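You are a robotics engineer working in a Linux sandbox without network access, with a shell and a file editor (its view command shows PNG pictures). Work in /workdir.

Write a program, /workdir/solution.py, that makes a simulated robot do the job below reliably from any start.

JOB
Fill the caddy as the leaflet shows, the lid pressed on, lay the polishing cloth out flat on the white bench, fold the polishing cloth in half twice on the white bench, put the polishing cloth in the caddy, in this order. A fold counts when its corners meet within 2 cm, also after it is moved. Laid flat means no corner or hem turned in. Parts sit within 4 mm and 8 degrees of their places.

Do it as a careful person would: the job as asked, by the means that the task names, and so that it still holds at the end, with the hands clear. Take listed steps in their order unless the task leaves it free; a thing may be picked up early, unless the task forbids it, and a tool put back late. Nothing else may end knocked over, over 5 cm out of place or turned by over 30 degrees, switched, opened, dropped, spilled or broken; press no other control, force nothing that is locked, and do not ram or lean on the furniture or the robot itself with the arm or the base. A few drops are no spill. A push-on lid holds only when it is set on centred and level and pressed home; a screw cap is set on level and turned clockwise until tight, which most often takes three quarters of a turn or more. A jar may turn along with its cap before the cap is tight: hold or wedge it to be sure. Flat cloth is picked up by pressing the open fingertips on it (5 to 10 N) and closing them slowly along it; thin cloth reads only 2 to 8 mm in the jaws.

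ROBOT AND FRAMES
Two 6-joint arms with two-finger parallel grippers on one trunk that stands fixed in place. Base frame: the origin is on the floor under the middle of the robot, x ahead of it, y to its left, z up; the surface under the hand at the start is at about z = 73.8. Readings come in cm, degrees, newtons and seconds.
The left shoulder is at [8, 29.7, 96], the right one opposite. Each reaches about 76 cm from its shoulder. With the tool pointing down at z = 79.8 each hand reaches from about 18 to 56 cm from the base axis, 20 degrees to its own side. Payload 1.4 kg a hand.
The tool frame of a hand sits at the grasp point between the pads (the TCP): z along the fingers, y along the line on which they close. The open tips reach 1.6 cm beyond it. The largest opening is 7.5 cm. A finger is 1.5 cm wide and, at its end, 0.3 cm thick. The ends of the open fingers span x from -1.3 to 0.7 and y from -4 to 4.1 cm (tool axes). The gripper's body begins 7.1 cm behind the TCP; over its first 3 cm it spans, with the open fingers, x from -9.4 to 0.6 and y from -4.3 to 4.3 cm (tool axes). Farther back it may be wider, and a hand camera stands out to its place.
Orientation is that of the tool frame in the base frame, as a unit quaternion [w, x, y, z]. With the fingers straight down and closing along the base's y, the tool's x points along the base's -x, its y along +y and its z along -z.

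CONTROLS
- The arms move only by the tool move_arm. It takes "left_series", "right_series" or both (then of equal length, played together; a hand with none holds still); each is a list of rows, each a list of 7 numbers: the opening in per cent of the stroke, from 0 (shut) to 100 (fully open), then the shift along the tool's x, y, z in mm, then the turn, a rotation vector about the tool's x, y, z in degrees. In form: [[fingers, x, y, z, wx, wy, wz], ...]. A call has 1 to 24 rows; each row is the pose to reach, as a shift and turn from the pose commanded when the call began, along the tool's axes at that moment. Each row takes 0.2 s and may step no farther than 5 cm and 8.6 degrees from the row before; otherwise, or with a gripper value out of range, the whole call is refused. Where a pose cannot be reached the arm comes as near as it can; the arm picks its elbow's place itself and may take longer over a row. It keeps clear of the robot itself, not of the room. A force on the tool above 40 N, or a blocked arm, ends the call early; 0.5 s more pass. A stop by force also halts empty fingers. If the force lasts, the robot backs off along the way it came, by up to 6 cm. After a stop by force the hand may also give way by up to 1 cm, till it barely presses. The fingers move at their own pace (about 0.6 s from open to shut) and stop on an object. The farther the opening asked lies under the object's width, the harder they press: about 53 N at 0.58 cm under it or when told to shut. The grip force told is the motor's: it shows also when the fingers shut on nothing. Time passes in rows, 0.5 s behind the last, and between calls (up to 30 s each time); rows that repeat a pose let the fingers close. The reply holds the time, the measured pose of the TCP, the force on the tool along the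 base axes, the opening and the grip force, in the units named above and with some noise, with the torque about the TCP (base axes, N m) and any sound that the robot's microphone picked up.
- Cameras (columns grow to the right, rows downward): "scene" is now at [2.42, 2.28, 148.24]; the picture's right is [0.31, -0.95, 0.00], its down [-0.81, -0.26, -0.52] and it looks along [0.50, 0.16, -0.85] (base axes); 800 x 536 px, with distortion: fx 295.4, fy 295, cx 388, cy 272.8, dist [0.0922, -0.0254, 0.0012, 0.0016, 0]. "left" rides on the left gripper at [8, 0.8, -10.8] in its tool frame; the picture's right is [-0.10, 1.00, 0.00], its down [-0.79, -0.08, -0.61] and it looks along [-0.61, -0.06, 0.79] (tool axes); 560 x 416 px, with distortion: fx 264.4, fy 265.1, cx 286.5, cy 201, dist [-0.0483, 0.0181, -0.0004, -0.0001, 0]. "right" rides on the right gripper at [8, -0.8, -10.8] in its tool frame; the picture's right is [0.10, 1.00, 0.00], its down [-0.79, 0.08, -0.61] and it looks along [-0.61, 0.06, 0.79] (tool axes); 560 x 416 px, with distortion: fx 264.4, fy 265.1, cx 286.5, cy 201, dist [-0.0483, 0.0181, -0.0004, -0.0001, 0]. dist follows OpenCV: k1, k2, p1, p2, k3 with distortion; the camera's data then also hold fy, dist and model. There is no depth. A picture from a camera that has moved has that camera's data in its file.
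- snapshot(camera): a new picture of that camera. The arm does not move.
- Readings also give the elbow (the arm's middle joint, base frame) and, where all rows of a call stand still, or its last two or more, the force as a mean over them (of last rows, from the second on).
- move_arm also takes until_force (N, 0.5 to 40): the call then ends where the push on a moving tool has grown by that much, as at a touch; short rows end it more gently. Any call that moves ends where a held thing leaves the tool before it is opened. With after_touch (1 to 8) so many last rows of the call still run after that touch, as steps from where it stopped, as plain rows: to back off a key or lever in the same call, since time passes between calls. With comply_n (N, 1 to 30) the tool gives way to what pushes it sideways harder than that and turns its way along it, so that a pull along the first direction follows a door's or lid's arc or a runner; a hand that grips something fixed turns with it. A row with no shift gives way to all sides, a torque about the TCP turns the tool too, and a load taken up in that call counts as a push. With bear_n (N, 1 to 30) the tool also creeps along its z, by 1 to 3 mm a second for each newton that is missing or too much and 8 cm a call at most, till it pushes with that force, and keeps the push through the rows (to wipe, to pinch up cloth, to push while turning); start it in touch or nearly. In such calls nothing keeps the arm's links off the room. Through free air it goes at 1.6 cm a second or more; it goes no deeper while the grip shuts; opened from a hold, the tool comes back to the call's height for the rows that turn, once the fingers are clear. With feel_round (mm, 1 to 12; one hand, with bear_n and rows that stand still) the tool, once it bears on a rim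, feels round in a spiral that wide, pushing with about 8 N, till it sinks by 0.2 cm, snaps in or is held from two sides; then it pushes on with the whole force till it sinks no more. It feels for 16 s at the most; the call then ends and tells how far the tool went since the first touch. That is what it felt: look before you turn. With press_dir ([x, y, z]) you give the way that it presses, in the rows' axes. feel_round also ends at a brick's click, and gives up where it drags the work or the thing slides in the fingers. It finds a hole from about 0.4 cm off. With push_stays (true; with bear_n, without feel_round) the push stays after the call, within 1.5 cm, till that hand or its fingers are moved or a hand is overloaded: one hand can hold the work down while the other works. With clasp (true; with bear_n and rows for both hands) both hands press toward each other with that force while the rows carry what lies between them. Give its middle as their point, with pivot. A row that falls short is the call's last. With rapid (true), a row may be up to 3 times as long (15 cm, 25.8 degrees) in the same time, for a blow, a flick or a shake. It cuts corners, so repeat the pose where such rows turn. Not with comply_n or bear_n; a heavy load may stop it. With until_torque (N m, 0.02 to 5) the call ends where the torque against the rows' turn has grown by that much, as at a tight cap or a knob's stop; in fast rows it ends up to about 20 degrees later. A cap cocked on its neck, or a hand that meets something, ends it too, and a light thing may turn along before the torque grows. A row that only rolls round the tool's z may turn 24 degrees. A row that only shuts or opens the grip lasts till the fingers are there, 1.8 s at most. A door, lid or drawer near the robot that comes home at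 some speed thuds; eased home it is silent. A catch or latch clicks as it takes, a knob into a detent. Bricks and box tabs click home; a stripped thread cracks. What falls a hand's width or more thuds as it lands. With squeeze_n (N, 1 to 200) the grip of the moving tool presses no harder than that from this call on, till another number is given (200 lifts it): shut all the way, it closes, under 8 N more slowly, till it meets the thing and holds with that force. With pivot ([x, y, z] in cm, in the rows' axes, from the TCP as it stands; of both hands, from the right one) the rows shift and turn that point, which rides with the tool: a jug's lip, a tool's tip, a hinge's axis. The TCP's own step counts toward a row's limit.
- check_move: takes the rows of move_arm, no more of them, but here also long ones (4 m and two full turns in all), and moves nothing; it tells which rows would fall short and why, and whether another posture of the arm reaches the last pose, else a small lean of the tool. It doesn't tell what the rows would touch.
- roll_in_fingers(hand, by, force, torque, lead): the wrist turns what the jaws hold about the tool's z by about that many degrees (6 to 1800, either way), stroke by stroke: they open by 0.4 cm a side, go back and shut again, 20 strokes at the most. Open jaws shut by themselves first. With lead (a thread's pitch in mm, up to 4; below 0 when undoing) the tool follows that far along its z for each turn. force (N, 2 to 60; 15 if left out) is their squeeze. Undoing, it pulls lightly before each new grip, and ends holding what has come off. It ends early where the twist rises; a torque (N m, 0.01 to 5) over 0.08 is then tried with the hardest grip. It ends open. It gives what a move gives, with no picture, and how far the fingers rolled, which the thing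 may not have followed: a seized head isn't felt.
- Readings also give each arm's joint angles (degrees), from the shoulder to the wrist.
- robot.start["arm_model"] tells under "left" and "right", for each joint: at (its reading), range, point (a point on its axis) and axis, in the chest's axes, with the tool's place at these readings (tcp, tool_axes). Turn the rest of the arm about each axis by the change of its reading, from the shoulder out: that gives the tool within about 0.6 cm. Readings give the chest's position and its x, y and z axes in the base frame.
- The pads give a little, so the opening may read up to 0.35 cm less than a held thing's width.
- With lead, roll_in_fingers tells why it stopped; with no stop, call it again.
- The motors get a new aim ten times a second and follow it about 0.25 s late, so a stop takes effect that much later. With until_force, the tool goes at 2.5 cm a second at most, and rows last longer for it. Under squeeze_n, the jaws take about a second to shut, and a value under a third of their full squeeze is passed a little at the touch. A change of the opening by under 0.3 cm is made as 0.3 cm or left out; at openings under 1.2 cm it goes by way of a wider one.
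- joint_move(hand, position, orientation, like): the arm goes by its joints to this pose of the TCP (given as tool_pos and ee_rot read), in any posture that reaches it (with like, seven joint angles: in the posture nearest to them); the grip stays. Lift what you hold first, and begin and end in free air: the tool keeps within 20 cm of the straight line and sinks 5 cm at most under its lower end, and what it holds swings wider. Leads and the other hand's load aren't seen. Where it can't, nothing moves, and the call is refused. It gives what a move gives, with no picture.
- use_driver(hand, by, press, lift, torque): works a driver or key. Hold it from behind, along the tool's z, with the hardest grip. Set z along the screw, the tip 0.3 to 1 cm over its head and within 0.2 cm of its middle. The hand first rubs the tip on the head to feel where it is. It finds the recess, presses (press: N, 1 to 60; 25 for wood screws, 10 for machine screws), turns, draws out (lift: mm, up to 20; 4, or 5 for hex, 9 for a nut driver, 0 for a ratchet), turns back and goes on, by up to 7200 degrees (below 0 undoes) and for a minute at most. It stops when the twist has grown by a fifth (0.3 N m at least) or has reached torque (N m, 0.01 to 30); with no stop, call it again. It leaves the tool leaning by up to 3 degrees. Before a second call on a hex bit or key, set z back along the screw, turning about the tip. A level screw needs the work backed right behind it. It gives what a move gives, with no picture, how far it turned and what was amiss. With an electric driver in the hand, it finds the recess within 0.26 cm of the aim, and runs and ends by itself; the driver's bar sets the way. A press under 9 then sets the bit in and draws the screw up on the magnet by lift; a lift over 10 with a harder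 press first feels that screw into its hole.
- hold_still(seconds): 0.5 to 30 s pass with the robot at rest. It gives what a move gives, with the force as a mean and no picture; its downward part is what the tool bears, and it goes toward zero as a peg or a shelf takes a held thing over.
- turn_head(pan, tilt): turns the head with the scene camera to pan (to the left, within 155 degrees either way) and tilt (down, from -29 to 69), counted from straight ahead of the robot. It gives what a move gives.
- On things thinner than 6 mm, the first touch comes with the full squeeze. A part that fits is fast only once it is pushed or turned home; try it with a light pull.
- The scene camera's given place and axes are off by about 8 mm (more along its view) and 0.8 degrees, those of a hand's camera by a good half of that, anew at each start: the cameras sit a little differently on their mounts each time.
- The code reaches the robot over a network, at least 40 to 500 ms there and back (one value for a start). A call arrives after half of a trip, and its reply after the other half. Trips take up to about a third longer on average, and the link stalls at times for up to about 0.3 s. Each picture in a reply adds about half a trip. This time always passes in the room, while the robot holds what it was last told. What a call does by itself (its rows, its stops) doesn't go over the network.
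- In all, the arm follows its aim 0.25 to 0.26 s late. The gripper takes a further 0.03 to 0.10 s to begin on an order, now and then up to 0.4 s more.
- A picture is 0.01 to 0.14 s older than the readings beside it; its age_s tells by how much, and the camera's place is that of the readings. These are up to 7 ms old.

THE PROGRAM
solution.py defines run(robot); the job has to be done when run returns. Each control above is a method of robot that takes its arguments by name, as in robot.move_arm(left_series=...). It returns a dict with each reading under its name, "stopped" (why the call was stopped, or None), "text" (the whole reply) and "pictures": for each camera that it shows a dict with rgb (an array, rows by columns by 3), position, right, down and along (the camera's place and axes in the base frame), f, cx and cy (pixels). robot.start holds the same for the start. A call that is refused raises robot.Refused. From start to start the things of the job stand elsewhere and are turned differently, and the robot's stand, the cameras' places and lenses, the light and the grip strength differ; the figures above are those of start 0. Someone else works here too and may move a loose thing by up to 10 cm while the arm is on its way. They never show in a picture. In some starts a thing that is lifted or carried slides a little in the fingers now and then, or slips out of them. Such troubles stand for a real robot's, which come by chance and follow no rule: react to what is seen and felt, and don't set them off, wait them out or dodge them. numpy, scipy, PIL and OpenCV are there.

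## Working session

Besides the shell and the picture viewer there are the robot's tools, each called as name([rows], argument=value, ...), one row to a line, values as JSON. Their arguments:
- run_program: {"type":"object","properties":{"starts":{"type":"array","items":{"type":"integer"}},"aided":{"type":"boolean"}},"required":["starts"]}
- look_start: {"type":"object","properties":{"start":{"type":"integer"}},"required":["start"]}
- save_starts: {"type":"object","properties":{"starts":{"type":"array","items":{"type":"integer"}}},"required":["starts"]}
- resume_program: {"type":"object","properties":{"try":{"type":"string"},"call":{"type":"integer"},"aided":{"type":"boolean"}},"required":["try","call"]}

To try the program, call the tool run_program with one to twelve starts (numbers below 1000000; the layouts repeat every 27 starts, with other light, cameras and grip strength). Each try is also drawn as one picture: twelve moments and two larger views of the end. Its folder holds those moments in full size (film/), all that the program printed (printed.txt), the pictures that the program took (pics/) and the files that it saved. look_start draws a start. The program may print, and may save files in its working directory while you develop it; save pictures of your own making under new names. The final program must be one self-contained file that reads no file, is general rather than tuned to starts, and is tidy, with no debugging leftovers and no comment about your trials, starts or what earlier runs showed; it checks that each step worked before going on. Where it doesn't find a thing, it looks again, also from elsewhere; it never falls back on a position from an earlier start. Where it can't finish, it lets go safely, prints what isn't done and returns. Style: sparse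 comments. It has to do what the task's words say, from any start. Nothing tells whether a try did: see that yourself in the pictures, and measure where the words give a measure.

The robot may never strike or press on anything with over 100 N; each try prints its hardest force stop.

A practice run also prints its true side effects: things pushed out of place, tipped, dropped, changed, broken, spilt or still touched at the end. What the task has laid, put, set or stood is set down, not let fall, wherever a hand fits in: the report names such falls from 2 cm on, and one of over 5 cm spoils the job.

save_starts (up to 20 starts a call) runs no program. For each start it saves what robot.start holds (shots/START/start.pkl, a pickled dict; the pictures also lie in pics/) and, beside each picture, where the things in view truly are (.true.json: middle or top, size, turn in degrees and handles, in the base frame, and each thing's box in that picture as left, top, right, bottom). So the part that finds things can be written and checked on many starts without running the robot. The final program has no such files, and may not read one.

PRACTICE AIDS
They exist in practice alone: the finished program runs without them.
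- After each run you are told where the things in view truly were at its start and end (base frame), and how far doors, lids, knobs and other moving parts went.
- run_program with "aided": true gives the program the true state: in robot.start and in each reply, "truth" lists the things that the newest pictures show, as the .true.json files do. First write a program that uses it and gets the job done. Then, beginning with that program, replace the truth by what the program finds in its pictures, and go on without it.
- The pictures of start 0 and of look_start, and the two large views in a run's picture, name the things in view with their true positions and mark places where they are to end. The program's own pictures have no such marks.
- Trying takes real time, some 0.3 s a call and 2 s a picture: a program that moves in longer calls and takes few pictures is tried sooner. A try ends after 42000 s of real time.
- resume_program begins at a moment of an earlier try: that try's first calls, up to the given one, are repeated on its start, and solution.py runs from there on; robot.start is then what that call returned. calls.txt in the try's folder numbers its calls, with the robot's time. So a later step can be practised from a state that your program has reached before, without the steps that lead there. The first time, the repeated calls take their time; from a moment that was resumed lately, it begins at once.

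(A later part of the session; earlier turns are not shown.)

```bash
cd /workdir/dev; cat body.py rig.py
```

```text
# ---------------------------------------------------------------- the robot's body

STROKE = 7.5
FINGER_OUTLINE = np.array([[0.77, 1.96, -4.86], [0.7, 0.67, -1.58], [0.64, 0.13, 1.55], [0.0, 0, 1.37],
                           [-0.65, 0, 1.26], [-2.12, 0, -0.54], [-4.02, 0, -3.57]])
FINGER_BODY = np.array([[x, y, z] for z, far, thick in (
    (1.4, -0.65, 0.3), (0.6, -1.25, 0.4), (-0.3, -2.0, 0.5), (-1.3, -2.6, 0.7), (-2.4, -3.3, 1.05),
    (-3.6, -4.05, 1.5), (-5.2, -5.1, 2.15), (-7.1, -6.2, 2.3))
    for x in np.linspace(0.72, far, 3 if z > -2 else 5) for y in (0, thick)])
FINGER_SLIDE = np.vstack([rectangle([-4.3, 0.3, z], [5.1, 2.2]) for z in (-6.8, -9.5)])
PALM = np.array([[x, y, z] for x in np.linspace(-9.4, 0.7, 6) for y in np.linspace(-4.3, 4.3, 5)
                 for z in (-6.9, -10.2) if z > -8 or abs(y) > 4])
CAMERA_SIZE = 1.6
SHELF = Box([23.5, 81, 4])
SHELF_AT = np.array([3.5, 0, 85.6])
BALL = unit([[a, b, c] for a in (-1, 0, 1) for b in (-1, 0, 1) for c in (-1, 0, 1) if a or b or c])


def both_fingers(points, gap):
    return [(points + [0, gap / 2, 0]) * [1, s, 1] for s in (1, -1)]


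def gripper_parts(gap):
    return both_fingers(FINGER_BODY, gap) + both_fingers(FINGER_SLIDE, gap) + [PALM]


def tip_drop(R, gap=0.0):
    """How far the lowest point of the fingers lies below the TCP."""
    return -(np.vstack(both_fingers(FINGER_OUTLINE[2:], gap)) @ R[2, :3]).min()


def limbs(hand, q):
    """Upper arm, elbow, forearm, wrist, two motors, camera stalk and camera as (end, end, radius)."""
    T, (shoulder, elbow, fore, wrist) = chain(hand, q)
    bend = elbow + rot_z(q[0]) @ rot_y(q[1] + q[2] - 90) @ [5, 0, 5.5]
    motor, foot, lens = apply(T, [[-4.4, 0, -11], [-2, 0, -12.5], [8.6, 0.8 * SIDE[hand], -11.6]])
    knuckle = wrist + rot_z(q[0]) @ rot_y(sum(q[1:4]) - 90) @ [-1, 0, 5.5]
    return [(shoulder, elbow, 4.2), (elbow, bend, 5.4), (bend, fore, 4.6), (fore, wrist, 4.8), (wrist, knuckle, 3.4),
            (wrist, motor, 3.4), (foot, lens, 0.8), (lens, lens, CAMERA_SIZE)]


def limb_balls(hand, q):
    a, b, radius = (np.array(v) for v in zip(*limbs(hand, q)))
    t = np.linspace(0, 1, 5)[:, None]
    return (a[:, None] + t * (b - a)[:, None]).reshape(-1, 3), np.repeat(radius, len(t))


def arm_balls(hand, q):
    """Arm and hand as balls, with the gap that the robot keeps between the arms' links."""
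    centres, radii = limb_balls(hand, q)
    radii[:25] += np.repeat([1, 1, 1, 1, 2], 5)
    return np.c_[np.vstack([centres, apply(fk(hand, q), [[-4.4, 0, -8], [-1, 0, -2]])]), np.r_[radii, 5.5, 2.5]]


def apart(a, b):
    return (spatial.distance.cdist(a[:, :3], b[:, :3]) - a[:, 3:] - b[:, 3]).min()


def bent(q, least):
    """The same posture with the elbow bent at least so far."""
    return q + max(0, least - q[2]) * np.array([0, -0.5, 1, -0.5, 0, 0])


def row_share(hand, a, b):
    """The step between two sets of joint readings, as a share of the longest row."""
    step = untwist(inv(fk(hand, a)) @ fk(hand, b))
    return max(norm(step[:3]) / 5.0, norm(step[3:]) / 8.6)


class Trouble(Exception):
    """The job can't go on."""


class Slip(Trouble):
    """A step went wrong and may be tried again."""


class Blocked(Slip):
    """A step can't be done with things lying as they do."""


class Arms:
    """Drives the soft joints. Friction makes each trail its order by a slack, which is learnt on the way."""

    STIFFNESS = np.array([1.3, 1.25, 1.3, 0.37, 0.25, 0.25])

    def __init__(self, robot):
        self.robot = robot
        self.q, self.heard = {}, []
        self.synced = dict.fromkeys(HANDS, False)
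        self.read(robot.start)
        self.order = dict(self.q)
        self.way = {hand: np.zeros(6) for hand in HANDS}
        self.lag = {hand: np.c_[np.zeros(6), [0.26, 0.88, 0.56, 0.5, 0.48, 0.38]] for hand in HANDS}
        self.doubt = {hand: np.tile(np.diag([0.1, 0.02]), (6, 1, 1)) for hand in HANDS}
        self.grip = {hand: self.gap(hand) if self.state[hand + "_finger_force"] < 5 else 0.0 for hand in HANDS}

    def read(self, reply):
        if "left_tool_pos" in reply:
            self.state = reply
            for hand in HANDS:
                R = Rotation.from_quat(np.roll(reply[hand + "_ee_rot"], -1)).as_matrix()
                self.q[hand] = ik(hand, pose(R, reply[hand + "_tool_pos"]), False)
                self.synced[hand] &= not self.overstretched(hand)
        if reply.get("heard"):
            self.heard.append(str(reply["heard"]))
        return reply

    def gap(self, hand):
        return self.state[hand + "_finger_gap"]

    def overstretched(self, hand):
        return self.state[hand + "_joint angles"][3] < 10

    def sync(self, hand):
        """Makes the commanded pose a known one, with the elbow up; for a hand in free air."""
        if not self.synced[hand]:
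            q = bent(self.q[hand], 30 * self.overstretched(hand))
            T, side = fk(hand, q), SIDE[hand]
            try:
                reply = self.robot.joint_move(hand=hand, position=T[:3, 3].tolist(),
                                              orientation=np.roll(Rotation.from_matrix(T[:3, :3]).as_quat(), 1).tolist(),
                                              like=np.r_[-side * q[0], q[1], 0, q[2:4], 90 + side * q[4], -side * q[5]].tolist())
            except self.robot.Refused:
                return
            self.read(reply)
            self.order[hand], self.way[hand], self.synced[hand] = q, np.zeros(6), not reply["stopped"]
            self.lag[hand][:, 0] = 0

    def play(self, orders, **options):
        """Plays each hand's (joint orders, opening) rows together. Gives why they ended early, if so."""
        rows = {hand: [(self.order[hand], self.grip[hand])] for hand in orders}
        for k in range(max(map(len, orders.values()))):
            goal = {hand: series[min(k, len(series) - 1)] for hand, series in orders.items()}
            for count in itertools.count(2):
                steps = {hand: np.linspace(rows[hand][-1][0], goal[hand][0], count) for hand in orders}
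                if all(row_share(hand, a, b) < 0.93 for hand, qs in steps.items() for a, b in zip(qs, qs[1:])):
                    break
            for hand, qs in steps.items():
                rows[hand] += [(q, goal[hand][1]) for q in qs[1:]]
        scale = np.repeat([10, 1], 3)
        for first in range(1, max(map(len, rows.values())), 24):
            series = {}
            for hand in orders:
                back = inv(fk(hand, self.order[hand]))
                part = rows[hand][first:first + 24]
                series[hand + "_series"] = [
                    np.r_[np.clip(100 * grip / STROKE, 0, 100), untwist(back @ fk(hand, q)) * scale].tolist()
                    for q, grip in part]
                self.order[hand], self.grip[hand] = part[-1]
            reply = self.read(self.robot.move_arm(**series, **options))
            why = reply["stopped"] or next((f"short: {v}" for k, v in reply.items() if "out of reach" in k), None)
            if why:
                self.synced = dict.fromkeys(HANDS, False)
                for hand in orders:
                    self.order[hand], self.way[hand] = self.q[hand], np.zeros(6)
                return why
        return None

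    def follow(self, paths, free=True, pushes=None, **options):
        """Makes the joints themselves follow the rows; learns from where they end up if the hand is free."""
        orders, moved, start = {}, {}, dict(self.q)
        for hand, path in paths.items():
            at, (sag, slack) = self.q[hand], self.lag[hand].T
            orders[hand], moved[hand] = [], np.zeros(6, bool)
            for (q, grip), force in zip(path, np.ones((len(path), 3)) * (pushes[hand] if pushes else 0)):
                going = np.abs(q - at) > 0.04
                self.way[hand] = np.where(going, np.sign(q - at), self.way[hand])
                at = np.where(going, q, at)
                moved[hand] |= going
                lead = self.way[hand] * slack * np.where(moved[hand], 1, 0.7) + self.give(hand, q, force)
                orders[hand].append((at + sag + lead, grip))
        why = self.play(orders, **options)
        for hand, path in paths.items() if free and not why else []:
            miss, P = path[-1][0] - self.q[hand], self.doubt[hand]
            drift = 0.012 + min(0.003 * norm(self.q[hand] - start[hand]), 0.08) if self.synced[hand] else 1.0
            P += np.array([0.3, 1, 1, 1, 0.4, 0.4])[:, None, None] * np.diag([drift, 0.0003])
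            H = np.c_[np.ones(6), self.way[hand]] * moved[hand][:, None]
            spread = (P @ H[..., None])[..., 0]
            gain = spread / ((spread * H).sum(1, keepdims=True) + 0.04 + 0.2 * (self.q[hand][2] < 40))
            self.lag[hand] = np.clip(self.lag[hand] + gain * np.clip(miss, -2.5, 2.5)[:, None], [-3, 0], [3, 1.5])
            self.synced[hand] &= np.abs(miss).max() < 4
            P -= gain[..., None] * spread[:, None]
        dbg("follow", self, paths, why)
        return why

    def give(self, hand, q, force):
        return np.degrees(jacobian(hand, q)[:3].T) @ force / 100 / self.STIFFNESS

    def pushing(self, hand, q, force):
        """The orders with which the tool, held at q, pushes with this force."""
        give, (sag, slack) = self.give(hand, q, force), self.lag[hand].T
        return q + sag + give + slack * np.clip(give, -1, 1) * 0.6


# ---------------------------------------------------------------- looking and moving

class Rig(Arms):
    """The arms and cameras in the room; poses here are true ones, as far as the pictures tell."""

    def __init__(self, robot):
        super().__init__(robot)
        views = {hand: View(robot.snapshot(camera=hand)["pictures"][hand]) for hand in HANDS}
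        self.world = World({hand: inv(fk(hand, self.q[hand])) @ views[hand].told for hand in HANDS})
        self.world.q = self.q
        self.white = {}
        self.heap = np.zeros((0, 3))
        self.fingers_seen = {}
        for hand, view in views.items():
            view.hand, view.q = hand, self.q[hand]
            self.fingers_seen[hand] = self.gap(hand) > 7 and self.world.observe_fingers(view, self.gap(hand)) > 0.7

    @property
    def bench(self):
        return self.world.place("bench")

    def tool(self, hand):
        return self.world.tool(hand, self.q[hand])

    def solve(self, hand, T, strict=True):
        q = ik(hand, T, strict)
        if q is None:
            return None
        q = q - self.world.joint_error(hand, q)
        if strict and ((q < JOINT_MIN) | (q > JOINT_MAX)).any():
            return None
        return np.clip(bent(q, JOINT_MIN[2]), JOINT_MIN, JOINT_MAX)

    def at_rest(self, hand, view):
        before, self.q[hand] = self.q[hand], ik(hand, view.told @ inv(self.world.mounts[hand]), False)
        return row_share(hand, before, self.q[hand]) < 0.04

    def look(self, hand=None):
        camera = hand or "scene"
        for _ in range(4):
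            view = View(self.robot.snapshot(camera=camera)["pictures"][camera])
            if not hand or self.at_rest(hand, view):
                break
        view.hand = hand
        if hand:
            view.q = self.q[hand]
            self.world.arm_moved(hand, view.q)
            if not self.fingers_seen[hand] and self.gap(hand) > 4 and not self.world.riders(hand):
                self.fingers_seen[hand] = self.world.observe_fingers(view, self.gap(hand)) > 0.7
        view.T = self.world.camera(view)
        back = inv(view.T)
        hidden = view.hull(apply(back, SHELF.corners + SHELF_AT), 3) & (hand is None)
        for other in HANDS:
            for points in gripper_parts(self.gap(other)):
                hidden |= view.hull(apply(back @ self.tool(other), points), 4)
            q = self.q[other] + self.world.joint_error(other, self.q[other])
            for a, b, radius in limbs(other, q) if other != hand else []:
                hidden |= view.hull(apply(back, np.vstack([a + BALL * (radius + 0.7), b + BALL * (radius + 0.7)])), 3)
        view.clear = ~hidden
        if "bench" in self.world.slot:
            self.balance(view)
        dbg("look", self, view)
        return view

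    def balance(self, view):
        white, weight = bench_white(view, self.bench, ~self.cover(view, "bench"))
        total, sum_ = self.white.get(view.hand, (1e-3, 1e-3 * np.percentile(view.smooth, 70, axis=(0, 1))))
        self.white[view.hand] = total, sum_ = total + weight, sum_ + weight * white
        view.white = sum_ / total

    def cover(self, view, name):
        """The pixels in which other things stand before this one."""
        def far(thing):
            return norm(self.world.place(thing)[:2, 3] - view.T[:2, 3])

        mask = np.zeros_like(view.clear)
        for other, on in self.world.on.items():
            if other in (name, "leaflet", self.world.on.get(name)) or self.world.on.get(name) in HANDS:
                continue
            if name in ("bench", "caddy") or on in HANDS or far(other) < far(name) - 1:
                mask |= view.hull(apply(inv(view.T) @ self.world.place(other), SHAPES[other].corners), 2)
        return mask

    def observe(self, view, name, need=0.5, commit=True):
        clear = view.clear
        edge_maps(view)
        view.clear = clear & ~self.cover(view, name)
        support = self.world.observe(view, name, need, commit)
        dbg("observe", self, view, name, support)
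        view.clear = clear
        return support

    def in_sight(self, view, name):
        px = view.project(apply(self.world.place(name), np.vstack([P for _, P, _ in SHAPES[name].skin()])))
        return (view.shows(px) * (sample(np.float32(self.cover(view, name)), px) < 0.5)).mean()

    def distance(self, points, skip=(), low=0.0):
        """From points to the walls and to whatever stands on the bench."""
        local = apply(inv(self.bench), points)
        room = np.minimum(BENCH_HALF[0] - local[..., 0], BENCH_HALF[1] - local[..., 1]) - 1.0
        beside = local[..., 1] + BENCH_HALF[1]
        room = np.minimum(room, np.maximum(beside + 1, local[..., 2] - 4))
        room = np.minimum(room, np.maximum(beside + 12, local[..., 2] - 19))
        for name in self.world.on:
            if name in skip or self.world.on[name] in HANDS:
                continue
            local = apply(inv(self.world.place(name)), points)
            if name == "leaflet":
                top = LEAFLET_FACE[2]
                before = local @ unit([-top[2], 0, top[0]])
                room = np.minimum(room, np.max([before, np.abs(local[..., 1]) - top[1], local[..., 2] - top[2]], 0) - 1)
            else:
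                if name == "caddy":
                    in_tray = TRAY_HALF - np.abs(local - TRAY_MIDDLE)[..., :2].max(-1)
                    local[..., 2] += low + np.clip(in_tray, 0, CADDY_TOP - CADDY_FLOOR)
                near = (local[..., 2] ** 2 < 400) & (norm(local[..., :2]) < SHAPES[name].radius + 8)
                room[near] = np.minimum(room[near], SHAPES[name].distance(local[near]))
        if len(self.heap) and "cloth" not in skip:
            room = np.minimum(room, spatial.cKDTree(self.heap).query(points, distance_upper_bound=11)[0] - 2.5)
        return np.minimum(room, 8)

    def rooms(self, hand, qs, gap, load=None, skip=()):
        """Free space round the arm and its load, for each set of joint readings: to things, the trunk and the other arm."""
        qs = [q + self.world.joint_error(hand, q) for q in qs]
        local = np.vstack(gripper_parts(gap))
        grounded = local[:, 2] > -2
        if load is not None:
            local, grounded = np.vstack([local, load]), np.r_[grounded, np.ones(len(load), bool)]
        balls = [limb_balls(hand, q) for q in qs]
        points = np.array([np.vstack([b, apply(fk(hand, q), local)]) for q, (b, _) in zip(qs, balls)])
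        radii = np.r_[balls[0][1], np.zeros(len(local))]
        low = 1.3 * np.r_[0 * balls[0][1], grounded]
        things = (np.minimum(self.distance(points, skip, low), points[..., 2] - self.world.level + low) - radii).min(1)
        outer, size = points[:, 15:], radii[15:] + np.where(radii[15:] == CAMERA_SIZE, 4.0, 1.5)
        own = np.minimum(SHELF.distance(outer - SHELF_AT), norm(outer - arm_root(hand) + UP * 2) - 6) - size
        own = np.minimum(own.min(1), (norm(points[..., :2] - [-2, 0]) - radii).min(1) - 6)
        other, between = OTHER[hand], np.full(len(qs), 8.0)
        if other not in skip:
            centres, sizes = limb_balls(other, self.q[other])
            jaws = apply(fk(other, self.q[other]), np.vstack(gripper_parts(self.gap(other)))[::3])
            balls = np.c_[np.vstack([centres, jaws]), np.r_[sizes, np.ones(len(jaws))]]
            between = [apart(np.c_[P, radii], balls) - 3.5 for P in points]
        return np.c_[things, own, between]

    def room(self, *arguments, **options):
        return self.rooms(*arguments, **options).min(1)

    def load(self, hand):
        for name in self.world.riders(hand):
            return apply(inv(self.tool(hand)) @ self.world.place(name), SHAPES[name].corners)
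        return None

    def line(self, hand, goal, step=2.0, start=None, ease=True):
        """Joint readings along a straight way."""
        start = self.tool(hand) if start is None else start
        d = untwist(inv(start) @ goal)
        length = max(norm(d[:3]) / step, norm(d[3:]) / (2.2 * step), 0.01)
        t = np.linspace(0, 1, int(np.ceil(length)) + 1)[1:]
        if ease:
            t = np.r_[t[:-1], 1 - 0.25 * t[0], 1]
        return [self.solve(hand, blend(start, goal, k), False) for k in t]

    def go(self, hand, qs, grip=None, **options):
        grip = self.grip[hand] if grip is None else grip
        return self.follow({hand: [(q, grip) for q in qs]}, **options)

    def glide(self, hand, goal, step=1.5, grip=None, **options):
        return self.go(hand, self.line(hand, goal, step), grip, **options)

    def jaws(self, hand, grip, rows=2, **options):
        return self.play({hand: [(self.order[hand], grip)] * rows}, **options)

    def detours(self, hand, ends):
        """Ways by the joints between two sets of readings, from the lowest to the most roundabout."""
        for out in (0, 9):
            for height, draw_in in ((0, 0), (8, 0), (12, 0), (16, 0), (20, 0), (25, 0), (25, 0.3), (34, 0.3)):
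                sides = []
                for q in ends:
                    T = self.world.tool(hand, q)
                    up = shifted(T, UP * max(0, self.world.level + height - T[2, 3]) + [out * (T[0, 3] < 32), 0, 0])
                    sides.append([q] + self.line(hand, up, 1.5, T, False))
                middle = through(sides[0][-1], sides[1][-1])
                middle += np.outer(np.sin(np.linspace(0, np.pi, len(middle))), [0, -110, 60, 0, 0, 0]) * draw_in
                yield np.vstack([sides[0], middle, sides[1][::-1]])
        dice = np.random.default_rng(0)
        for _ in range(80 * (not self.world.riders(hand))):
            yield through(ends[0], *(0.8 * a + 0.2 * b + dice.normal(0, 18, 6) for a, b in (ends, ends[::-1])), ends[1])

    def route(self, hand, goal, gap, load=None, skip=()):
        """The first way to the goal that has room to spare, else the one with most room."""
        ends = [self.q[hand], goal]
        tight = self.rooms(hand, ends, gap, load, skip)
        best = (-np.inf, None)
        for way in self.detours(hand, ends):
            way = np.clip([bent(q, JOINT_MIN[2]) for q in way], JOINT_MIN, JOINT_MAX)
            tips = np.array([fk(hand, q)[:3, 3] for q in way])
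            allowed = np.min([tight[k] + 0.15 * norm(tips - tips[-k])[:, None] - 0.3 for k in (0, 1)], 0)
            spare = (self.rooms(hand, way, gap, load, skip) - np.minimum(allowed, 1.8)).min()
            if spare > best[0]:
                best = (spare, way)
            if spare > 0:
                break
        dbg("route", self, hand, len(best[1]), best[0], tight.min(1))
        if best[0] < -1.6:
            raise Blocked(f"the {hand} arm has no free way")
        return thinned(hand, best[1], 0.82 if self.synced[hand] and best[0] > 0 else 0.4)

    def travel(self, hand, goal, grip=None, load=None, skip=()):
        """Takes a hand to a pose, or to joint readings, round whatever is in its way."""
        goal = goal if goal.ndim == 1 else self.solve(hand, goal, False)
        load = self.load(hand) if load is None else load
        for _ in range(4):
            why = self.go(hand, self.route(hand, goal, max(self.gap(hand), grip or 0), load, skip), grip)
            if not why and not self.synced[hand] and self.room(hand, [self.q[hand]], self.gap(hand), load)[0] > 1.5:
                self.sync(hand)
            if not why or not why.startswith("short"):
                return why
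            # Held off by the robot's own body: lifting the wrist frees the camera.
            self.go(hand, [np.clip(self.q[hand] - [0, 0, 0, 24, 0, 0], JOINT_MIN - 2, JOINT_MAX)])
        return why

    def hides(self, hand, q, watch):
        """The share of the watched points that the arm hides from the head."""
        eye = np.array([2.0, 0.0, 148.0])
        centres, radii = limb_balls(hand, q)
        centres = np.vstack([centres, apply(fk(hand, q), [[-3, 0, -6], [0, 0, -1]])]) - eye
        aside = norm(np.cross(unit(watch - eye)[:, None], centres)) - np.r_[radii, 7, 5]
        return (aside.min(1) < 2.5).mean()

    def park(self, hands=HANDS, watch=None, passing=()):
        """Draws arms back to where they hide least of the watched points, and let the other arm pass."""
        if watch is None:
            watch = plane_grid(self.bench @ pose(p=[-13, 0, 0]), (20, 45), 5).reshape(-1, 3)
        for hand in hands:
            qs = [np.array([heading(self.bench[:3, 0]) + SIDE[hand] * turn, *bend, 0, 0])
                  for turn in (-60, -25, -10, 5, 25, 50, 80) for bend in ((-48, 100, 80), (-45, 130, 50), (15, 85, 55))]
            qs = [q for q in qs if abs(q[0]) < JOINT_MAX[0]]
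            room = self.room(hand, qs, STROKE, skip=[OTHER[hand]])
            cost = [20 * self.hides(hand, q, watch) + max(0, 5 - free) + 0.004 * np.abs(q - self.q[hand]).max()
                    + 0.5 * (q[1] > 0) for q, free in zip(qs, room)]
            for other in passing:
                cost += np.maximum([7 - apart(arm_balls(hand, q), arm_balls(OTHER[hand], other)) for q in qs], 0)
            for k in np.argsort(cost)[:3]:
                with contextlib.suppress(Blocked):
                    if np.abs(qs[k] - self.q[hand]).max() < 5 or not self.travel(hand, qs[k]):
                        break


def through(*stops):
    return np.vstack([np.linspace(a, b, int(np.abs(b - a).max() / 2) + 2) for a, b in zip(stops, stops[1:])])


def thinned(hand, way, pace=0.82):
    """As few of the joint readings as make rows of a good length, with a soft end."""
    kept = [way[0]]
    for q, following in zip(way[1:], way[2:]):
        if row_share(hand, kept[-1], following) > pace:
            kept.append(q)
    return kept[1:] + [0.25 * kept[-1] + 0.75 * way[-1], way[-1]]
```

```bash
cd /workdir/dev; ./lg 129 214 150 9999 "follow\|route\|obs \|touch\|align\|track" 140 | sed -n '8,50p'; ls /workdir/runs/129_start214* | head -n 60 | tr '\n' ' '; echo; ./lg 129 191 250 9999 "hold\|touch\|lay \|follow\|route\|obs \|STAGE" 150 | grep "CLOTH\|FOLD\|SLIP\|sweep\|SITE"; cat sh.py
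```

```text
226 273s at grasp [-0.04 -0. -0.02] [0.7, -0.3, 2.6]
236 286s PLAN cork -2.38 right 42 90 0 False
242 298s at grasp [-0.14 -0.05 -0.17] [-0.4, 0.9, 2.1]
257 316s STAGE cork
260 323s CLOTH 0 area 0.26 flaw 12.60 open 0.25 
260 323s STAGE s260
260 323s SITE 13.34 [48. 22.] 2
260 323s hold 0.50 inf l [20.9 11.9] 0.22 r [ 5.9 13.4] 0.05
260 323s hold 0.50 inf l [ 5.9 13.4] 0.05 r [20.9 11.9] 0.22
260 323s hold 0.42 inf l [ 2.5 22.6] 0.15 r [20.9 11.9] 0.22
260 323s hold 0.42 7.51 l [20.9 11.9] 0.22 r [ 2.5 22.6] 0.15
260 323s hold 0.37 inf l [ 2.5 22.6] 0.15 r [14.5 26.8] 0.07
260 323s hold 0.37 inf l [14.5 26.8] 0.07 r [ 2.5 22.6] 0.15
260 323s hold 0.36 inf l [14.5 26.8] 0.07 r [20.9 11.9] 0.22
260 323s hold 0.36 inf l [20.9 11.9] 0.22 r [14.5 26.8] 0.07
260 323s hold 0.13 inf l [ 5.9 13.4] 0.05 r [14.5 26.8] 0.07
260 323s hold 0.13 inf l [14.5 26.8] 0.07 r [ 5.9 13.4] 0.05
260 323s hold -0.36 0.55 l [20.9 11.9] 0.22
260 323s hold -0.36 inf r [20.9 11.9] 0.22
260 323s hold -0.45 0.26 l [ 2.5 22.6] 0.15
260 323s hold -0.45 1.60 r [ 2.5 22.6] 0.15
269 349s ! {'stopped': 'stopped in row 2 (left hand): the held thing left the tool; the commanded pose is now the measure
273 354s pinch l 1.1/1 0.00 [66. 0. -0.] 
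279 360s SLIP the cloth wasn't where it had been seen
281 363s CLOTH 0 area 0.28 flaw 11.97 open 0.28 
281 363s hold 0.26 inf l [13.7 28.8] 0.10 r [ 0. 21.9] 0.10
281 363s hold 0.26 7.67 l [ 0. 21.9] 0.10 r [13.7 28.8] 0.10
281 363s hold 0.20 inf l [13.7 28.8] 0.10 r [21.3 14.9] 0.45
281 363s hold 0.20 1.71 l [21.3 14.9] 0.45 r [13.7 28.8] 0.10
281 363s hold 0.12 4.96 l [ 3.4 15.3] 0.04 r [13.7 28.8] 0.10
281 363s hold 0.12 inf l [13.7 28.8] 0.10 r [ 3.4 15.3] 0.04
281 363s hold 0.02 inf l [21.3 14.9] 0.45 r [ 3.4 15.3] 0.04
281 363s hold 0.02 inf l [ 3.4 15.3] 0.04 r [21.3 14.9] 0.45
281 363s hold -0.04 inf l [ 0. 21.9] 0.10 r [21.3 14.9] 0.45
281 363s hold -0.04 5.85 l [21.3 14.9] 0.45 r [ 0. 21.9] 0.10
294 386s pinch l 1.4/0 0.38 [ 74. -12. 2.] 
307 405s pinch r 1.1/1 0.20 [74. 46. 3.] 
311 413s stretch 17.94 15.17
312 414s lay -2.75 l [-3 27]>[36 34] roll 57>52 tilt 0 bank 0 lean 12 r [-6 42]>[34 49] roll -38>-6 tilt 46 bank 0 lean 9
323 446s CLOTH 0 area 0.53 flaw 8.68 open 0.52 
323 446s hold 0.58 inf l [37.4 28.8] 0.27 r [43.7 41.7] 0.36
323 446s hold 0.57 inf l [43.7 41.7] 0.36 r [37.4 28.8] 0.27
323 446s hold 0.54 inf l [18.3 47.2] 0.10 r [43.7 41.7] 0.36
c260_top.jpg c281_top.jpg c323_top.jpg c365_top.jpg c372_top.jpg c379_top.jpg c386_top.jpg c393_top.jpg c400_top.jpg c407_top.jpg c415_top.jpg c422_top.jpg c429_top.jpg c436_top.jpg c443_top.jpg c450_top.jpg c457_top.jpg c464_top.jpg c471_top.jpg calls.txt film film.png k368.jpg k369.jpg k375.jpg k376.jpg k382.jpg k383.jpg k389.jpg k390.jpg k396.jpg k397.jpg k403.jpg k404.jpg k410.jpg k411.jpg k418.jpg k419.jpg k425.jpg k426.jpg k432.jpg k433.jpg k439.jpg k440.jpg k446.jpg k447.jpg k453.jpg k454.jpg k460.jpg k461.jpg k467.jpg k468.jpg log.txt o010_bench.jpg pics printed.txt replies.pkl solution.py state_brush.pkl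 state_cork.pkl 
257 447s CLOTH 0 area 0.48 flaw 16.99 open 0.47 
307 517s SLIP the cloth wasn't gripped
309 522s CLOTH 0 area 0.48 flaw 16.94 open 0.47 
362 626s CLOTH 0 area 0.88 flaw 6.52 open 0.85 
411 699s SLIP the cloth wasn't gripped
417 713s CLOTH 0 area 0.87 flaw 6.27 open 0.84 
466 832s CLOTH 0 area 0.89 flaw 2.67 [-2.8 0.4 -3.5 -1.4] 0.70 0.30 open 0.90 [0.9 1.3 0.3 2. ] 
499 927s CLOTH 0 area 0.97 flaw 1.17 [-0.3 -1.5 -0.4 0.3] 0.80 0.40 open 0.96 [0.1 0.2 1.8 0.4] 
508 954s CLOTH 0 area 0.97 flaw 1.17 [-0.3 -1.5 -0.4 0.3] 0.80 0.40 open 0.96 [0.1 0.2 1.8 0.4] 
508 954s FOLD 3.06 r t12 l t24 pin t36 tow 12
522 985s sweep right 15 7.00 0.10
534 1007s sweep right 22 7.00 0.00
549 1036s sweep right 10 0.24 0.40
553 1042s SLIP the cloth wasn't where it had been seen
559 1057s CLOTH 0 area 0.94 flaw 1.52 [-2. -1.2 -0.2 -0.5] 0.70 0.40 open 0.92 [0.1 0.2 1.8 0.1] 
559 1057s SITE 7.82 [ 47. -13.] -2
590 1183s CLOTH 0 area 0.98 flaw 0.71 [-0.9 -0.1 0.6 -0.7] 1.30 0.40 open 0.96 [1.8 1.8 0.1 2.2] 
597 1205s CLOTH 0 area 0.98 flaw 0.71 [-0.9 -0.1 0.6 -0.7] 1.40 0.40 open 0.96 [1.8 1.8 0.1 2.2] 
597 1205s FOLD 4.83 r t12 l t24 pin t36 tow 12
613 1239s sweep right 15 7.00 0.10
624 1260s sweep right 22 7.02 0.00
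635 1280s sweep right 10 7.04 0.00
650 1308s sweep right 18 1.20 0.30
654 1315s SLIP the cloth wasn't where it had been seen
660 1328s CLOTH 0 area 0.97 flaw 0.74 [-1. 0.2 0.2 -0.8] 1.50 0.50 open 0.96 [1.8 1.9 0.1 2.3] 
660 1328s SITE 7.80 [ 47. -13.] -2
669 1382s CLOTH 0 area 0.98 flaw 0.74 [-1. 0.2 0.2 -0.8] 1.50 0.50 open 0.96 [1.8 1.9 0.1 2.3] 
700 1479s CLOTH 0 area 0.98 flaw 0.60 [-0.5 -0.5 -0.2 0.1] 1.10 0.80 open 0.96 [0.1 0.1 1.5 0.1] 
713 1512s CLOTH 0 area 0.98 flaw 0.53 [-0.2 -0.7 -0.3 0.1] 0.90 0.30 open 0.97 [0.1 0.1 1.5 0.1] 
713 1512s FOLD 3.60 r t12 l t24 pin t36 tow 12
726 1541s sweep right 15 6.98 0.20
740 1568s sweep right 22 0.24 0.80
744 1574s SLIP the cloth wasn't where it had been seen
750 1588s CLOTH 0 area 0.94 flaw 1.66 [-2.2 -0.1 -0.2 -1.4] 0.90 0.50 open 0.93 [0.1 0.1 1.4 0.1] 
750 1588s SITE 7.79 [ 47. -13.] -2
781 1714s CLOTH 0 area 0.97 flaw 0.60 [-0.8 -0.4 -0.4 -0.3] 1.30 0.50 open 0.95 [1.5 2.1 0.1 2.5] 
from lib import *
# sh.py cols scale run:start:call,call ...
ims=[]
for a in sys.argv[3:]:
    n,s,c=a.split(':');d=run_dir(n,s)
    for k in c.split(','):
        if '-' in k and k[0].isdigit():
            lo,hi=map(int,k.split('-'));ks=[x for x in looks(d) if lo<=x<=hi]
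        elif k.isdigit(): ks=[int(k)]
        else:
            ims+=[label(cv2.imread(f)[:,:,::-1],os.path.basename(f)[:-4]) for f in sorted(glob.glob(f'{d}/{k}*.jpg'))];continue
        for x in ks:
            im=get_view(d,x).rgb
            if im.shape[1]==800: im=im[20:436,120:680]
            ims.append(label(im,f'{s}:{x}'))
montage(ims,int(sys.argv[1]),scale=float(sys.argv[2]))
```

```bash
cd /workdir/dev; ./lg 129 214 365 372 "follow\|route\|obs \|touch\|align\|track" 140 | head -n 12; ./lg 129 191 713 745 "follow\|route\|obs \|align\|track" 160; python sh.py 4 0.8 129:214:c365,k368,k369 129:191:c713,k744,744,k553,c750
```

```text
365 528s CLOTH 0 area 0.72 flaw 7.00 open 0.70 
365 528s hold 3.03 inf l [ 9.3 48.7] 9.00 r [38.4 51.5] 9.00
365 528s hold 3.03 2.72 l [38.4 51.5] 9.00 r [ 9.3 48.7] 9.00
368 539s corner [-1.4 0.2] seen-true [-4.3 -0.7 -1.4]
369 539s corner None seen-true 
369 539s SLIP the cloth wasn't where it had been seen
372 550s CLOTH 0 area 0.72 flaw 6.99 open 0.70 
372 550s hold 3.01 inf l [ 9.3 48.7] 9.00 r [38.4 51.5] 9.00
372 550s hold 3.01 2.79 l [38.4 51.5] 9.00 r [ 9.3 48.7] 9.00
713 1512s CLOTH 0 area 0.98 flaw 0.53 [-0.2 -0.7 -0.3 0.1] 0.90 0.30 open 0.97 [0.1 0.1 1.5 0.1] 
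713 1512s STAGE s713
713 1512s FOLD 3.60 r t12 l t24 pin t36 tow 12
716 1524s touch left [-0.34 0.05 -0.11]
719 1528s touch left [ 0.44 -0.38 0.68]
720 1528s corner [0.2 0.2] seen-true [-0.2 0.5 0. ]
721 1532s touch right [-0. -0.12 -0.02]
723 1535s touch right [-0.2 -0.17 -0.18]
726 1541s T r under 6.98 tip [3.0 4.7 2.5] b -36 l 0 0[0.5 0.2 0.1] 
726 1541s sweep right 15 6.98 0.20
731 1549s corner [-0.1 0.4] seen-true [-0.4 0.6 0. ]
732 1553s touch right [-0.1 -0.15 -0.08]
734 1556s touch right [-0.29 -0.12 -0.19]
737 1562s T r under 6.96 tip [2.9 4.7 2.4] b -36 l 0 0[0.3 0.8 0.1] 
740 1568s sweep right 22 0.24 0.80
744 1574s corner [ 4.6 -0.1] seen-true [2.7 1. 0. ]
744 1574s SLIP the cloth wasn't where it had been seen
```

View /workdir/v/a.png

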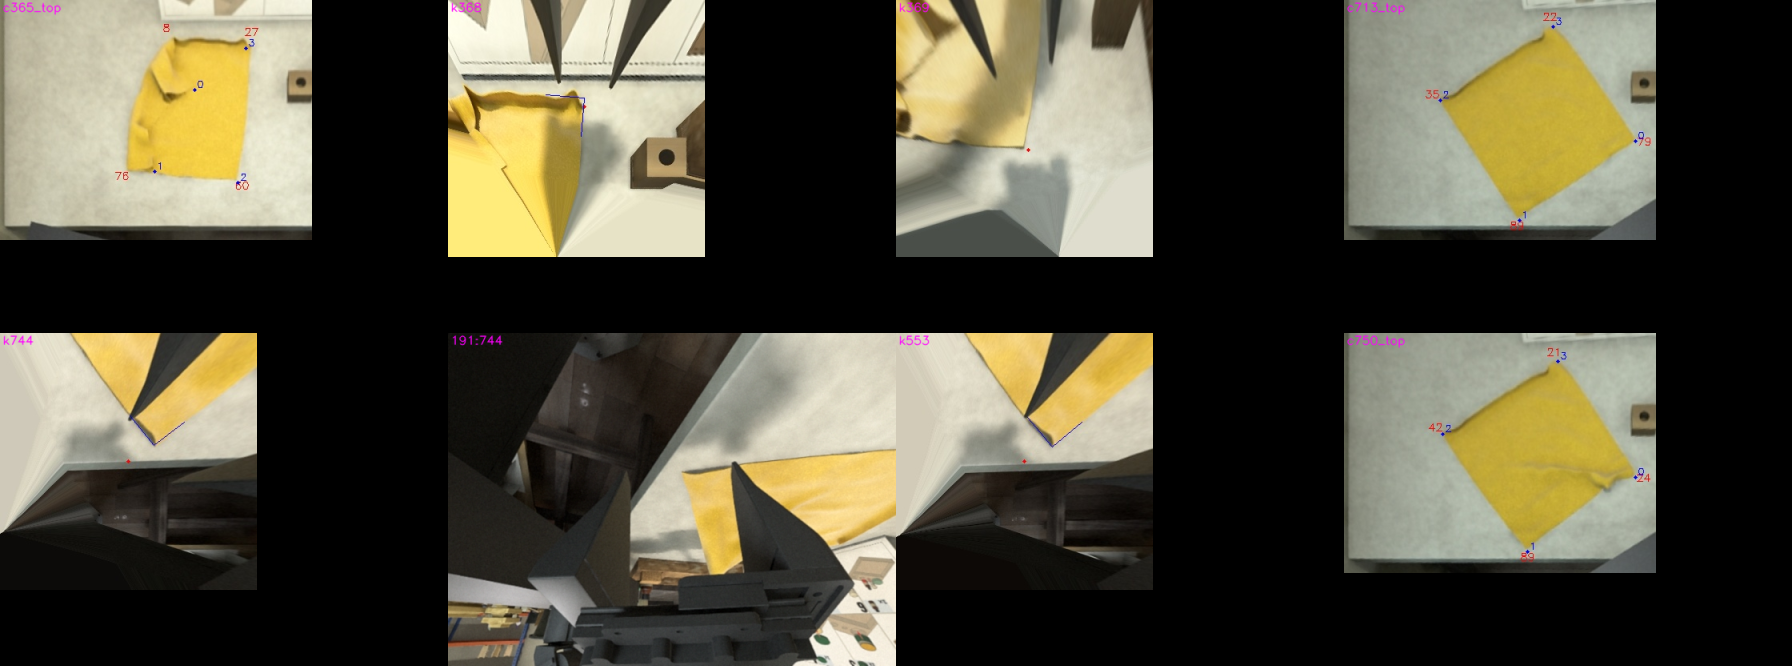

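```bash
cd /workdir/dev; cat c7.py mkstate.py lib.py; grep -n "def cloth_mask" -A14 find.py; python t69.py 127 128 129 | cut -c1-200 | tail -n 32; for s in 196 202 207 213; do ls /workdir/runs/129_start$s*/ | grep state_s | tr '\n' ' '; echo; ./lg 129 $s 250 9999 | grep "FOLD\|CLOTH [12]"; done
```

```text
def run(robot):
    rig = restore(Folder, robot); sides = rig.sides
    for _ in range(6):
        outline = rig.see_cloth()
        if sides and outline.flaw(sides) > 2.5: break
        try:
            if len(sides) == 2:
                if rig.stow(outline): break
            elif sides: rig.fold_again(outline)
            else: rig.fold_once(outline)
        except Slip as slip:
            dbg("slip", rig, slip); rig.put_down()
    rig.park(); dbg("end", rig)
MAXN = 7; DOWN = 1; LIMIT = 1500
import sys,pickle,base64,zlib,glob,numpy as np
# mkstate run:start:stage ...  -> dev/state.py
S=[]
for a in sys.argv[1:]:
    n,s,st=a.split(':');d=glob.glob(f'/workdir/runs/{int(n):03d}_start{s}*')[0]
    S.append(pickle.load(open(f'{d}/state_{st}.pkl','rb')));S[-1]['clock']=[float(l.split()[1][:-1]) for l in open(d+'/log.txt') if l.strip().endswith('STAGE '+st)][0]
open('/workdir/dev/state.py','w').write('''

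import pickle, base64, zlib
_STATES = %r
def restore(cls, robot):
    rig = cls.__new__(cls); Arms.__init__(rig, robot); q = dict(rig.q)
    s = min(pickle.loads(zlib.decompress(base64.b64decode(_STATES))), key=lambda s: abs(s['clock'] - robot.start['clock']) + sum(norm(s['q'][h] - q[h]) for h in HANDS))
    w = World.__new__(World); w.__dict__.update(s.pop('world')); rig.__dict__.update(s); rig.world = w; rig.q = w.q = q
    rig.__dict__.setdefault('stance', {}); rig.__dict__.setdefault('released', []); rig.__dict__.setdefault('fumbled', []); rig.__dict__.setdefault('wary', 0)
    if sum(norm(s['q'][h] - q[h]) for h in HANDS) > 0.3:
        for h in HANDS: rig.synced[h] = False; rig.grip[h] = rig.gap(h); rig.sync(h)
    return rig
''' % base64.b64encode(zlib.compress(pickle.dumps(S))))
import sys,time,os; sys.path.insert(0,'/workdir/dev')
from util import *
from truth import things
MODS=[m for m in ('kin','view','shapes','body','world','find','rig','parts','outline','hands','cloth','job') if os.path.exists(f'/workdir/dev/{m}.py')]
def dbg(*a,**k): pass
for m in MODS: exec(compile(open(f'/workdir/dev/{m}.py').read(),f'/workdir/dev/{m}.py','exec'))
NAMES={'tin':'beeswax tin','lid':'tin lid','brush':'round wax brush','flask':'small oil flask','cork':'cork block','stand':'brush stand','caddy':'caddy'}
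def joints(st,h):
    a=st[h+'_joint angles'];s=SIDE[h]
    return np.array([-s*a[0],a[1],a[3],a[4],s*(a[5]-90),-s*a[6]])
def mask_robot(v,st):
    B=inv(v.T);m=v.hull(apply(B,SHELF.corners+SHELF_AT),3)
    for h in HANDS:
        q=joints(st,h)
        for a,b,r in limbs(h,q): m|=v.hull(apply(B,np.vstack([a+BALL*(r+.7),b+BALL*(r+.7)])),3)
        for P in gripper_parts(7.5): m|=v.hull(apply(B@fk(h,q),P),5)
    v.clear=~m
def draw(v,shape,T,im,c=(255,0,255)):
    _,px,_=edge_pixels(v,shape,T)
    for p in np.round(px).astype(int): im[p[1],p[0]]=c
def run_dir(n,s): return f'/workdir/runs/{int(n):03d}_start{s}'
_R={}
def replies(d):
    if d not in _R: _R[d]=pickle.load(open(d+'/replies.pkl','rb'))
    return _R[d]
def looks(d): return [k for k,r in enumerate(replies(d)) if r[0]=='snapshot']
def get_view(d,n):
    name,k,r=replies(d)[n];cam=k['camera'];p=dict(r['pictures'][cam])
    F=[f for f in sorted(glob.glob(d+'/pics/*.png'),key=lambda f:int(os.path.basename(f).split('_')[0])) if not os.path.basename(f).startswith('000')]
    L=looks(d);p['rgb']=cv2.imread(F[L.index(n)-len(L)])[:,:,::-1].copy()
    v=View(p);v.hand=None if cam=='scene' else cam;i=v.info=r.get('view');v.n=n
    if i:
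        v.T=i['T'];v.white=i['white'];v.clear=np.unpackbits(i['clear'])[:v.height*v.width].reshape(v.height,v.width)>0
    t=r.get('truth');v.truth={x['name']+('_top' if 'top' in x else ''):x for x in ((t['things'] if isinstance(t,dict) else t) if t else [])}
    return v
172:def cloth_mask(view, bare=True):
173-    """The larger yellow patches."""
174-    mask = np.uint8((cv2.blur(colour_maps(view)["cloth"], (3, 3)) > 0.5) & bare)
175-    _, labels, stats, _ = cv2.connectedComponentsWithStats(mask)
176-    areas = np.r_[0, stats[1:, cv2.CC_STAT_AREA]]
177-    return (areas > max(40, 0.03 * areas.max()))[labels]
178-
179-
180-def heap_points(view, bench, bare):
181-    """Points in the crumpled cloth, to keep clear of."""
182-    grid = plane_grid(bench @ pose(p=UP * 2), BENCH_HALF, 1.5).reshape(-1, 3)
183-    mask = ndimage.binary_erosion(cloth_mask(view, bare), iterations=3)
184-    return grid[sample(np.float32(mask), view.project(grid)) > 0.5]
171 ?
173 514 519 522 r t0 a10 b40 lift [3.9 -1. -0.6] down [2.3 1.1 0.4] tip [9.4 1.9 2.3] mate [13.2 2. ] rel [0.3 -3.2] miss [-0.8 -3.1]
174 458 463 466 l t12 a10 b40 lift [5. -0.7 1.6] down [4.2 -1.3 1.5] tip [9.3 1.8 2.5] mate [14.8 0.8] rel [0.3 -0.5] miss [-1.1 -0.8]
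177 503 508 511 l t12 a10 b40 lift [4.9 -1.1 0.5] down [5.2 -1. 0.4] tip [9.2 1.9 2.4] mate [14.3 0.6] rel [-0.2 -0.8] miss [-0.1 -0.5]
178 358 363 366 l t24 a10 b40 lift [3.9 -0.3 0.2] down [4. -0.7 -0.2] tip [9.3 1.8 2.4] mate [14.1 0.8] rel [0.3 -0.3] miss [-0.5 0. ]
181 1024 1029 1032 l t24 a10 b28 lift [4.1 -0.2 0.8] down [4. -1.1 0.2] tip [9.6 1.9 2.6] mate [14.2 0.3] rel [0.1 -1. ] miss [-0.5 -0.5]
182 546 551 554 l t24 a10 b40 lift [4. -0.1 1. ] down [4. -0.9 0.9] tip [9.2 1.8 2.3] mate [14.9 0.9] rel [0.2 -0.7] miss [-1.4 -0.7]
183 574 579 582 l t12 a10 b28 lift [4. 0.2 1.1] down [4.2 -1.1 0.6] tip [9.4 2.1 2.6] mate [13.8 0.7] rel [0. -0.9] miss [-0.4 -0.6]
186 ?
196 569 574 577 l t12 a11 b24 lift [3.6 -0.2 1.5] down [2.8 -0.8 1.7] tip [9.6 2.4 1.8] mate [14.8 0.4] rel [0. -2.2] miss [-2.4 -1. ]
198 480 485 489 l t24 a11 b16 lift [2.6 -0.8 1.6] down [2.7 -0.3 1.9] tip [10. 2.1 2.1] mate [14.3 0.1] rel [0.5 -2.2] miss [-1.1 -0.5]
200 427 432 435 l t24 a11 b28 lift [3.4 -1.4 -0.7] down [3.6 -1.2 -0.4] tip [10.1 2.2 2. ] mate [14. 0.2] rel [0.3 -0.3] miss [-0.1 0.6]
202 379 384 387 l t12 a11 b32 lift [4.4 -0.4 1.5] down [4.2 -0.9 1.5] tip [10.2 1.8 2.7] mate [13.9 0.7] rel [0.5 -1.2] miss [0.8 -1. ]
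205 449 454 457 l t24 a11 b28 lift [3.9 -1.2 0.3] down [4.2 -0.2 1.1] tip [10.1 1.9 2.4] mate [13.8 0. ] rel [-0.1 -1.2] miss [0.4 0.4]
207 569 574 577 l t24 a11 b28 lift [3.7 -0.9 0.2] down [4.1 -0.3 1.2] tip [10.3 1.7 2.8] mate [13.1 -0.4] rel [0.1 -1.4] miss [1.2 0.4]
211 368 374 377 l t24 a11 b20 lift [2.2 -0.6 1.5] down [2.8 -1.4 2.2] tip [10.3 2. 2.8] mate [13.9 0.1] rel [0.3 -2. ] miss [-0.6 -1.5]
212 389 394 397 l t24 a11 b36 lift [4.2 -0.8 1.1] down [3.9 -1. 0.8] tip [10.2 1.9 2.8] mate [14.6 0.4] rel [0.1 -0.9] miss [-0.3 -0.4]
213 494 499 502 l t12 a11 b36 lift [3.9 -0. 1.1] down [4. -0.9 0.1] tip [10.1 1.8 2.6] mate [14.1 0.2] rel [0.3 -0.4] miss [0.2 0.5]
[ 3.9 -0.6  1.   4.  -0.9  0.8  9.8  1.9  2.5 14.1  0.4  0.3 -0.9 -0.4 -0.5]
[0.7 0.4 0.7 0.7 0.6 0.7 0.4 0.2 0.3 0.5 0.5 0.2 0.8 0.9 0.9]
state_s290.pkl state_s485.pkl state_s493.pkl state_s545.pkl 
493 914s FOLD 5.65 l t12 r t24 pin t36 tow 16
545 1015s CLOTH 1 area 0.49 flaw 0.54 [ 0.2 -0.7 0. 0.5] 0.60 0.30 open 0.50 [0.1 1.4 0.4 0.1] MEET [1.4 1.4] all 29.3 xy 29.3
545 1015s FOLD 3.41 l t12 a11 at [32 31] in -90 pin t24
579 1093s CLOTH 2 area 0.27 flaw 2.22 [2.9 0.3 0.6 0.6] 1.50 0.30 open 0.27 [0.1 1. 0.7 1.2] MEET [0.9 0.7] all 3.0 xy 2.8
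579 1093s FOLD inf 
589 1124s CLOTH 2 area 0.27 flaw 1.85 [0.6 0.6 1.1 2.4] 1.50 0.20 open 0.28 [0.1 1.1 0.6 1. ] MEET [1.1 0.6] all 3.2 xy 3.0
589 1124s FOLD 0.86 r t12 a0 at [34 2] in 95 pin t46
state_s154.pkl state_s263.pkl state_s285.pkl state_s357.pkl state_s389.pkl state_s398.pkl 
285 593s FOLD 5.07 l t12 r t24 pin t36 tow 12
357 748s CLOTH 1 area 0.49 flaw 0.47 [-0.4 -0.4 0.6 0.1] 0.50 0.30 open 0.50 [0.2 0.3 1.6 1.5] MEET [0.7 1.4] all 29.8 xy 29.8
357 748s FOLD 1.24 l t12 a11 at [37 34] in -99 pin t24
389 828s CLOTH 2 area 0.26 flaw 0.81 [0.7 1.1 0.8 0.7] 1.10 0.20 open 0.27 [0.9 0.8 0.1 0.9] MEET [1.4 1.5] all 2.2 xy 2.1
389 828s FOLD inf 
398 858s CLOTH 2 area 0.27 flaw 1.16 [1.5 0.5 1.1 0.2] 0.80 0.10 open 0.26 [0.9 0.8 0.1 0.8] MEET [1.3 1.5] all 2.2 xy 2.1
398 858s FOLD 4.87 r t12 a0 at [32 6] in 9 pin t-12
state_s233.pkl state_s463.pkl state_s479.pkl state_s495.pkl state_s544.pkl state_s579.pkl state_s589.pkl 
495 842s FOLD 6.38 l t12 r t24 pin t36 tow 16
544 931s CLOTH 1 area 0.49 flaw 0.89 [-0. -1.2 0.2 0.1] 0.60 0.60 open 0.50 [1.1 1.3 1.4 0. ] MEET [1.3 0.6] all 28.9 xy 28.9
544 931s FOLD 3.71 l t24 a11 at [34 32] in -86 pin t35
579 998s CLOTH 2 area 0.26 flaw 0.92 [1.2 0.3 0.9 0.3] 0.90 0.30 open 0.26 [1.3 0.6 0.7 2. ] MEET [2.1 0.9] all 2.5 xy 2.1
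579 998s FOLD inf 
589 1025s CLOTH 2 area 0.26 flaw 0.72 [0.9 0.5 0.9 0.5] 0.80 0.10 open 0.27 [1. 0.5 0.6 1.8] MEET [1.6 1.9] all 2.4 xy 2.0
589 1025s FOLD 0.60 r t12 a0 at [38 -1] in 90 pin t46
state_s171.pkl state_s335.pkl state_s349.pkl state_s471.pkl state_s504.pkl state_s513.pkl 
349 757s FOLD 4.84 r t12 l t24 pin t24 tow 12
471 1016s CLOTH 1 area 0.50 flaw 0.61 [-0.1 -0. 0.8 0.1] 0.60 0.30 open 0.50 [1.3 1.5 2. 1.3] MEET [1.2 1.5] all 29.5 xy 29.5
471 1016s FOLD 0.45 l t12 a11 at [37 32] in -103 pin t24
504 1098s CLOTH 2 area 0.27 flaw 0.93 [1.2 0.9 0.7 0.3] 0.90 0.40 open 0.27 [1.2 1. 0.8 0.6] MEET [0.2 0.9] all 1.0 xy 0.9
504 1098s FOLD inf 
513 1132s CLOTH 2 area 0.26 flaw 0.71 [0.9 0.4 0.3 0.4] 0.50 0.10 open 0.26 [0.8 0.8 0.5 0.4] MEET [0.5 0.8] all 1.0 xy 0.9
513 1132s FOLD 1.36 r t0 a0 at [33 1] in 92 pin t46
```

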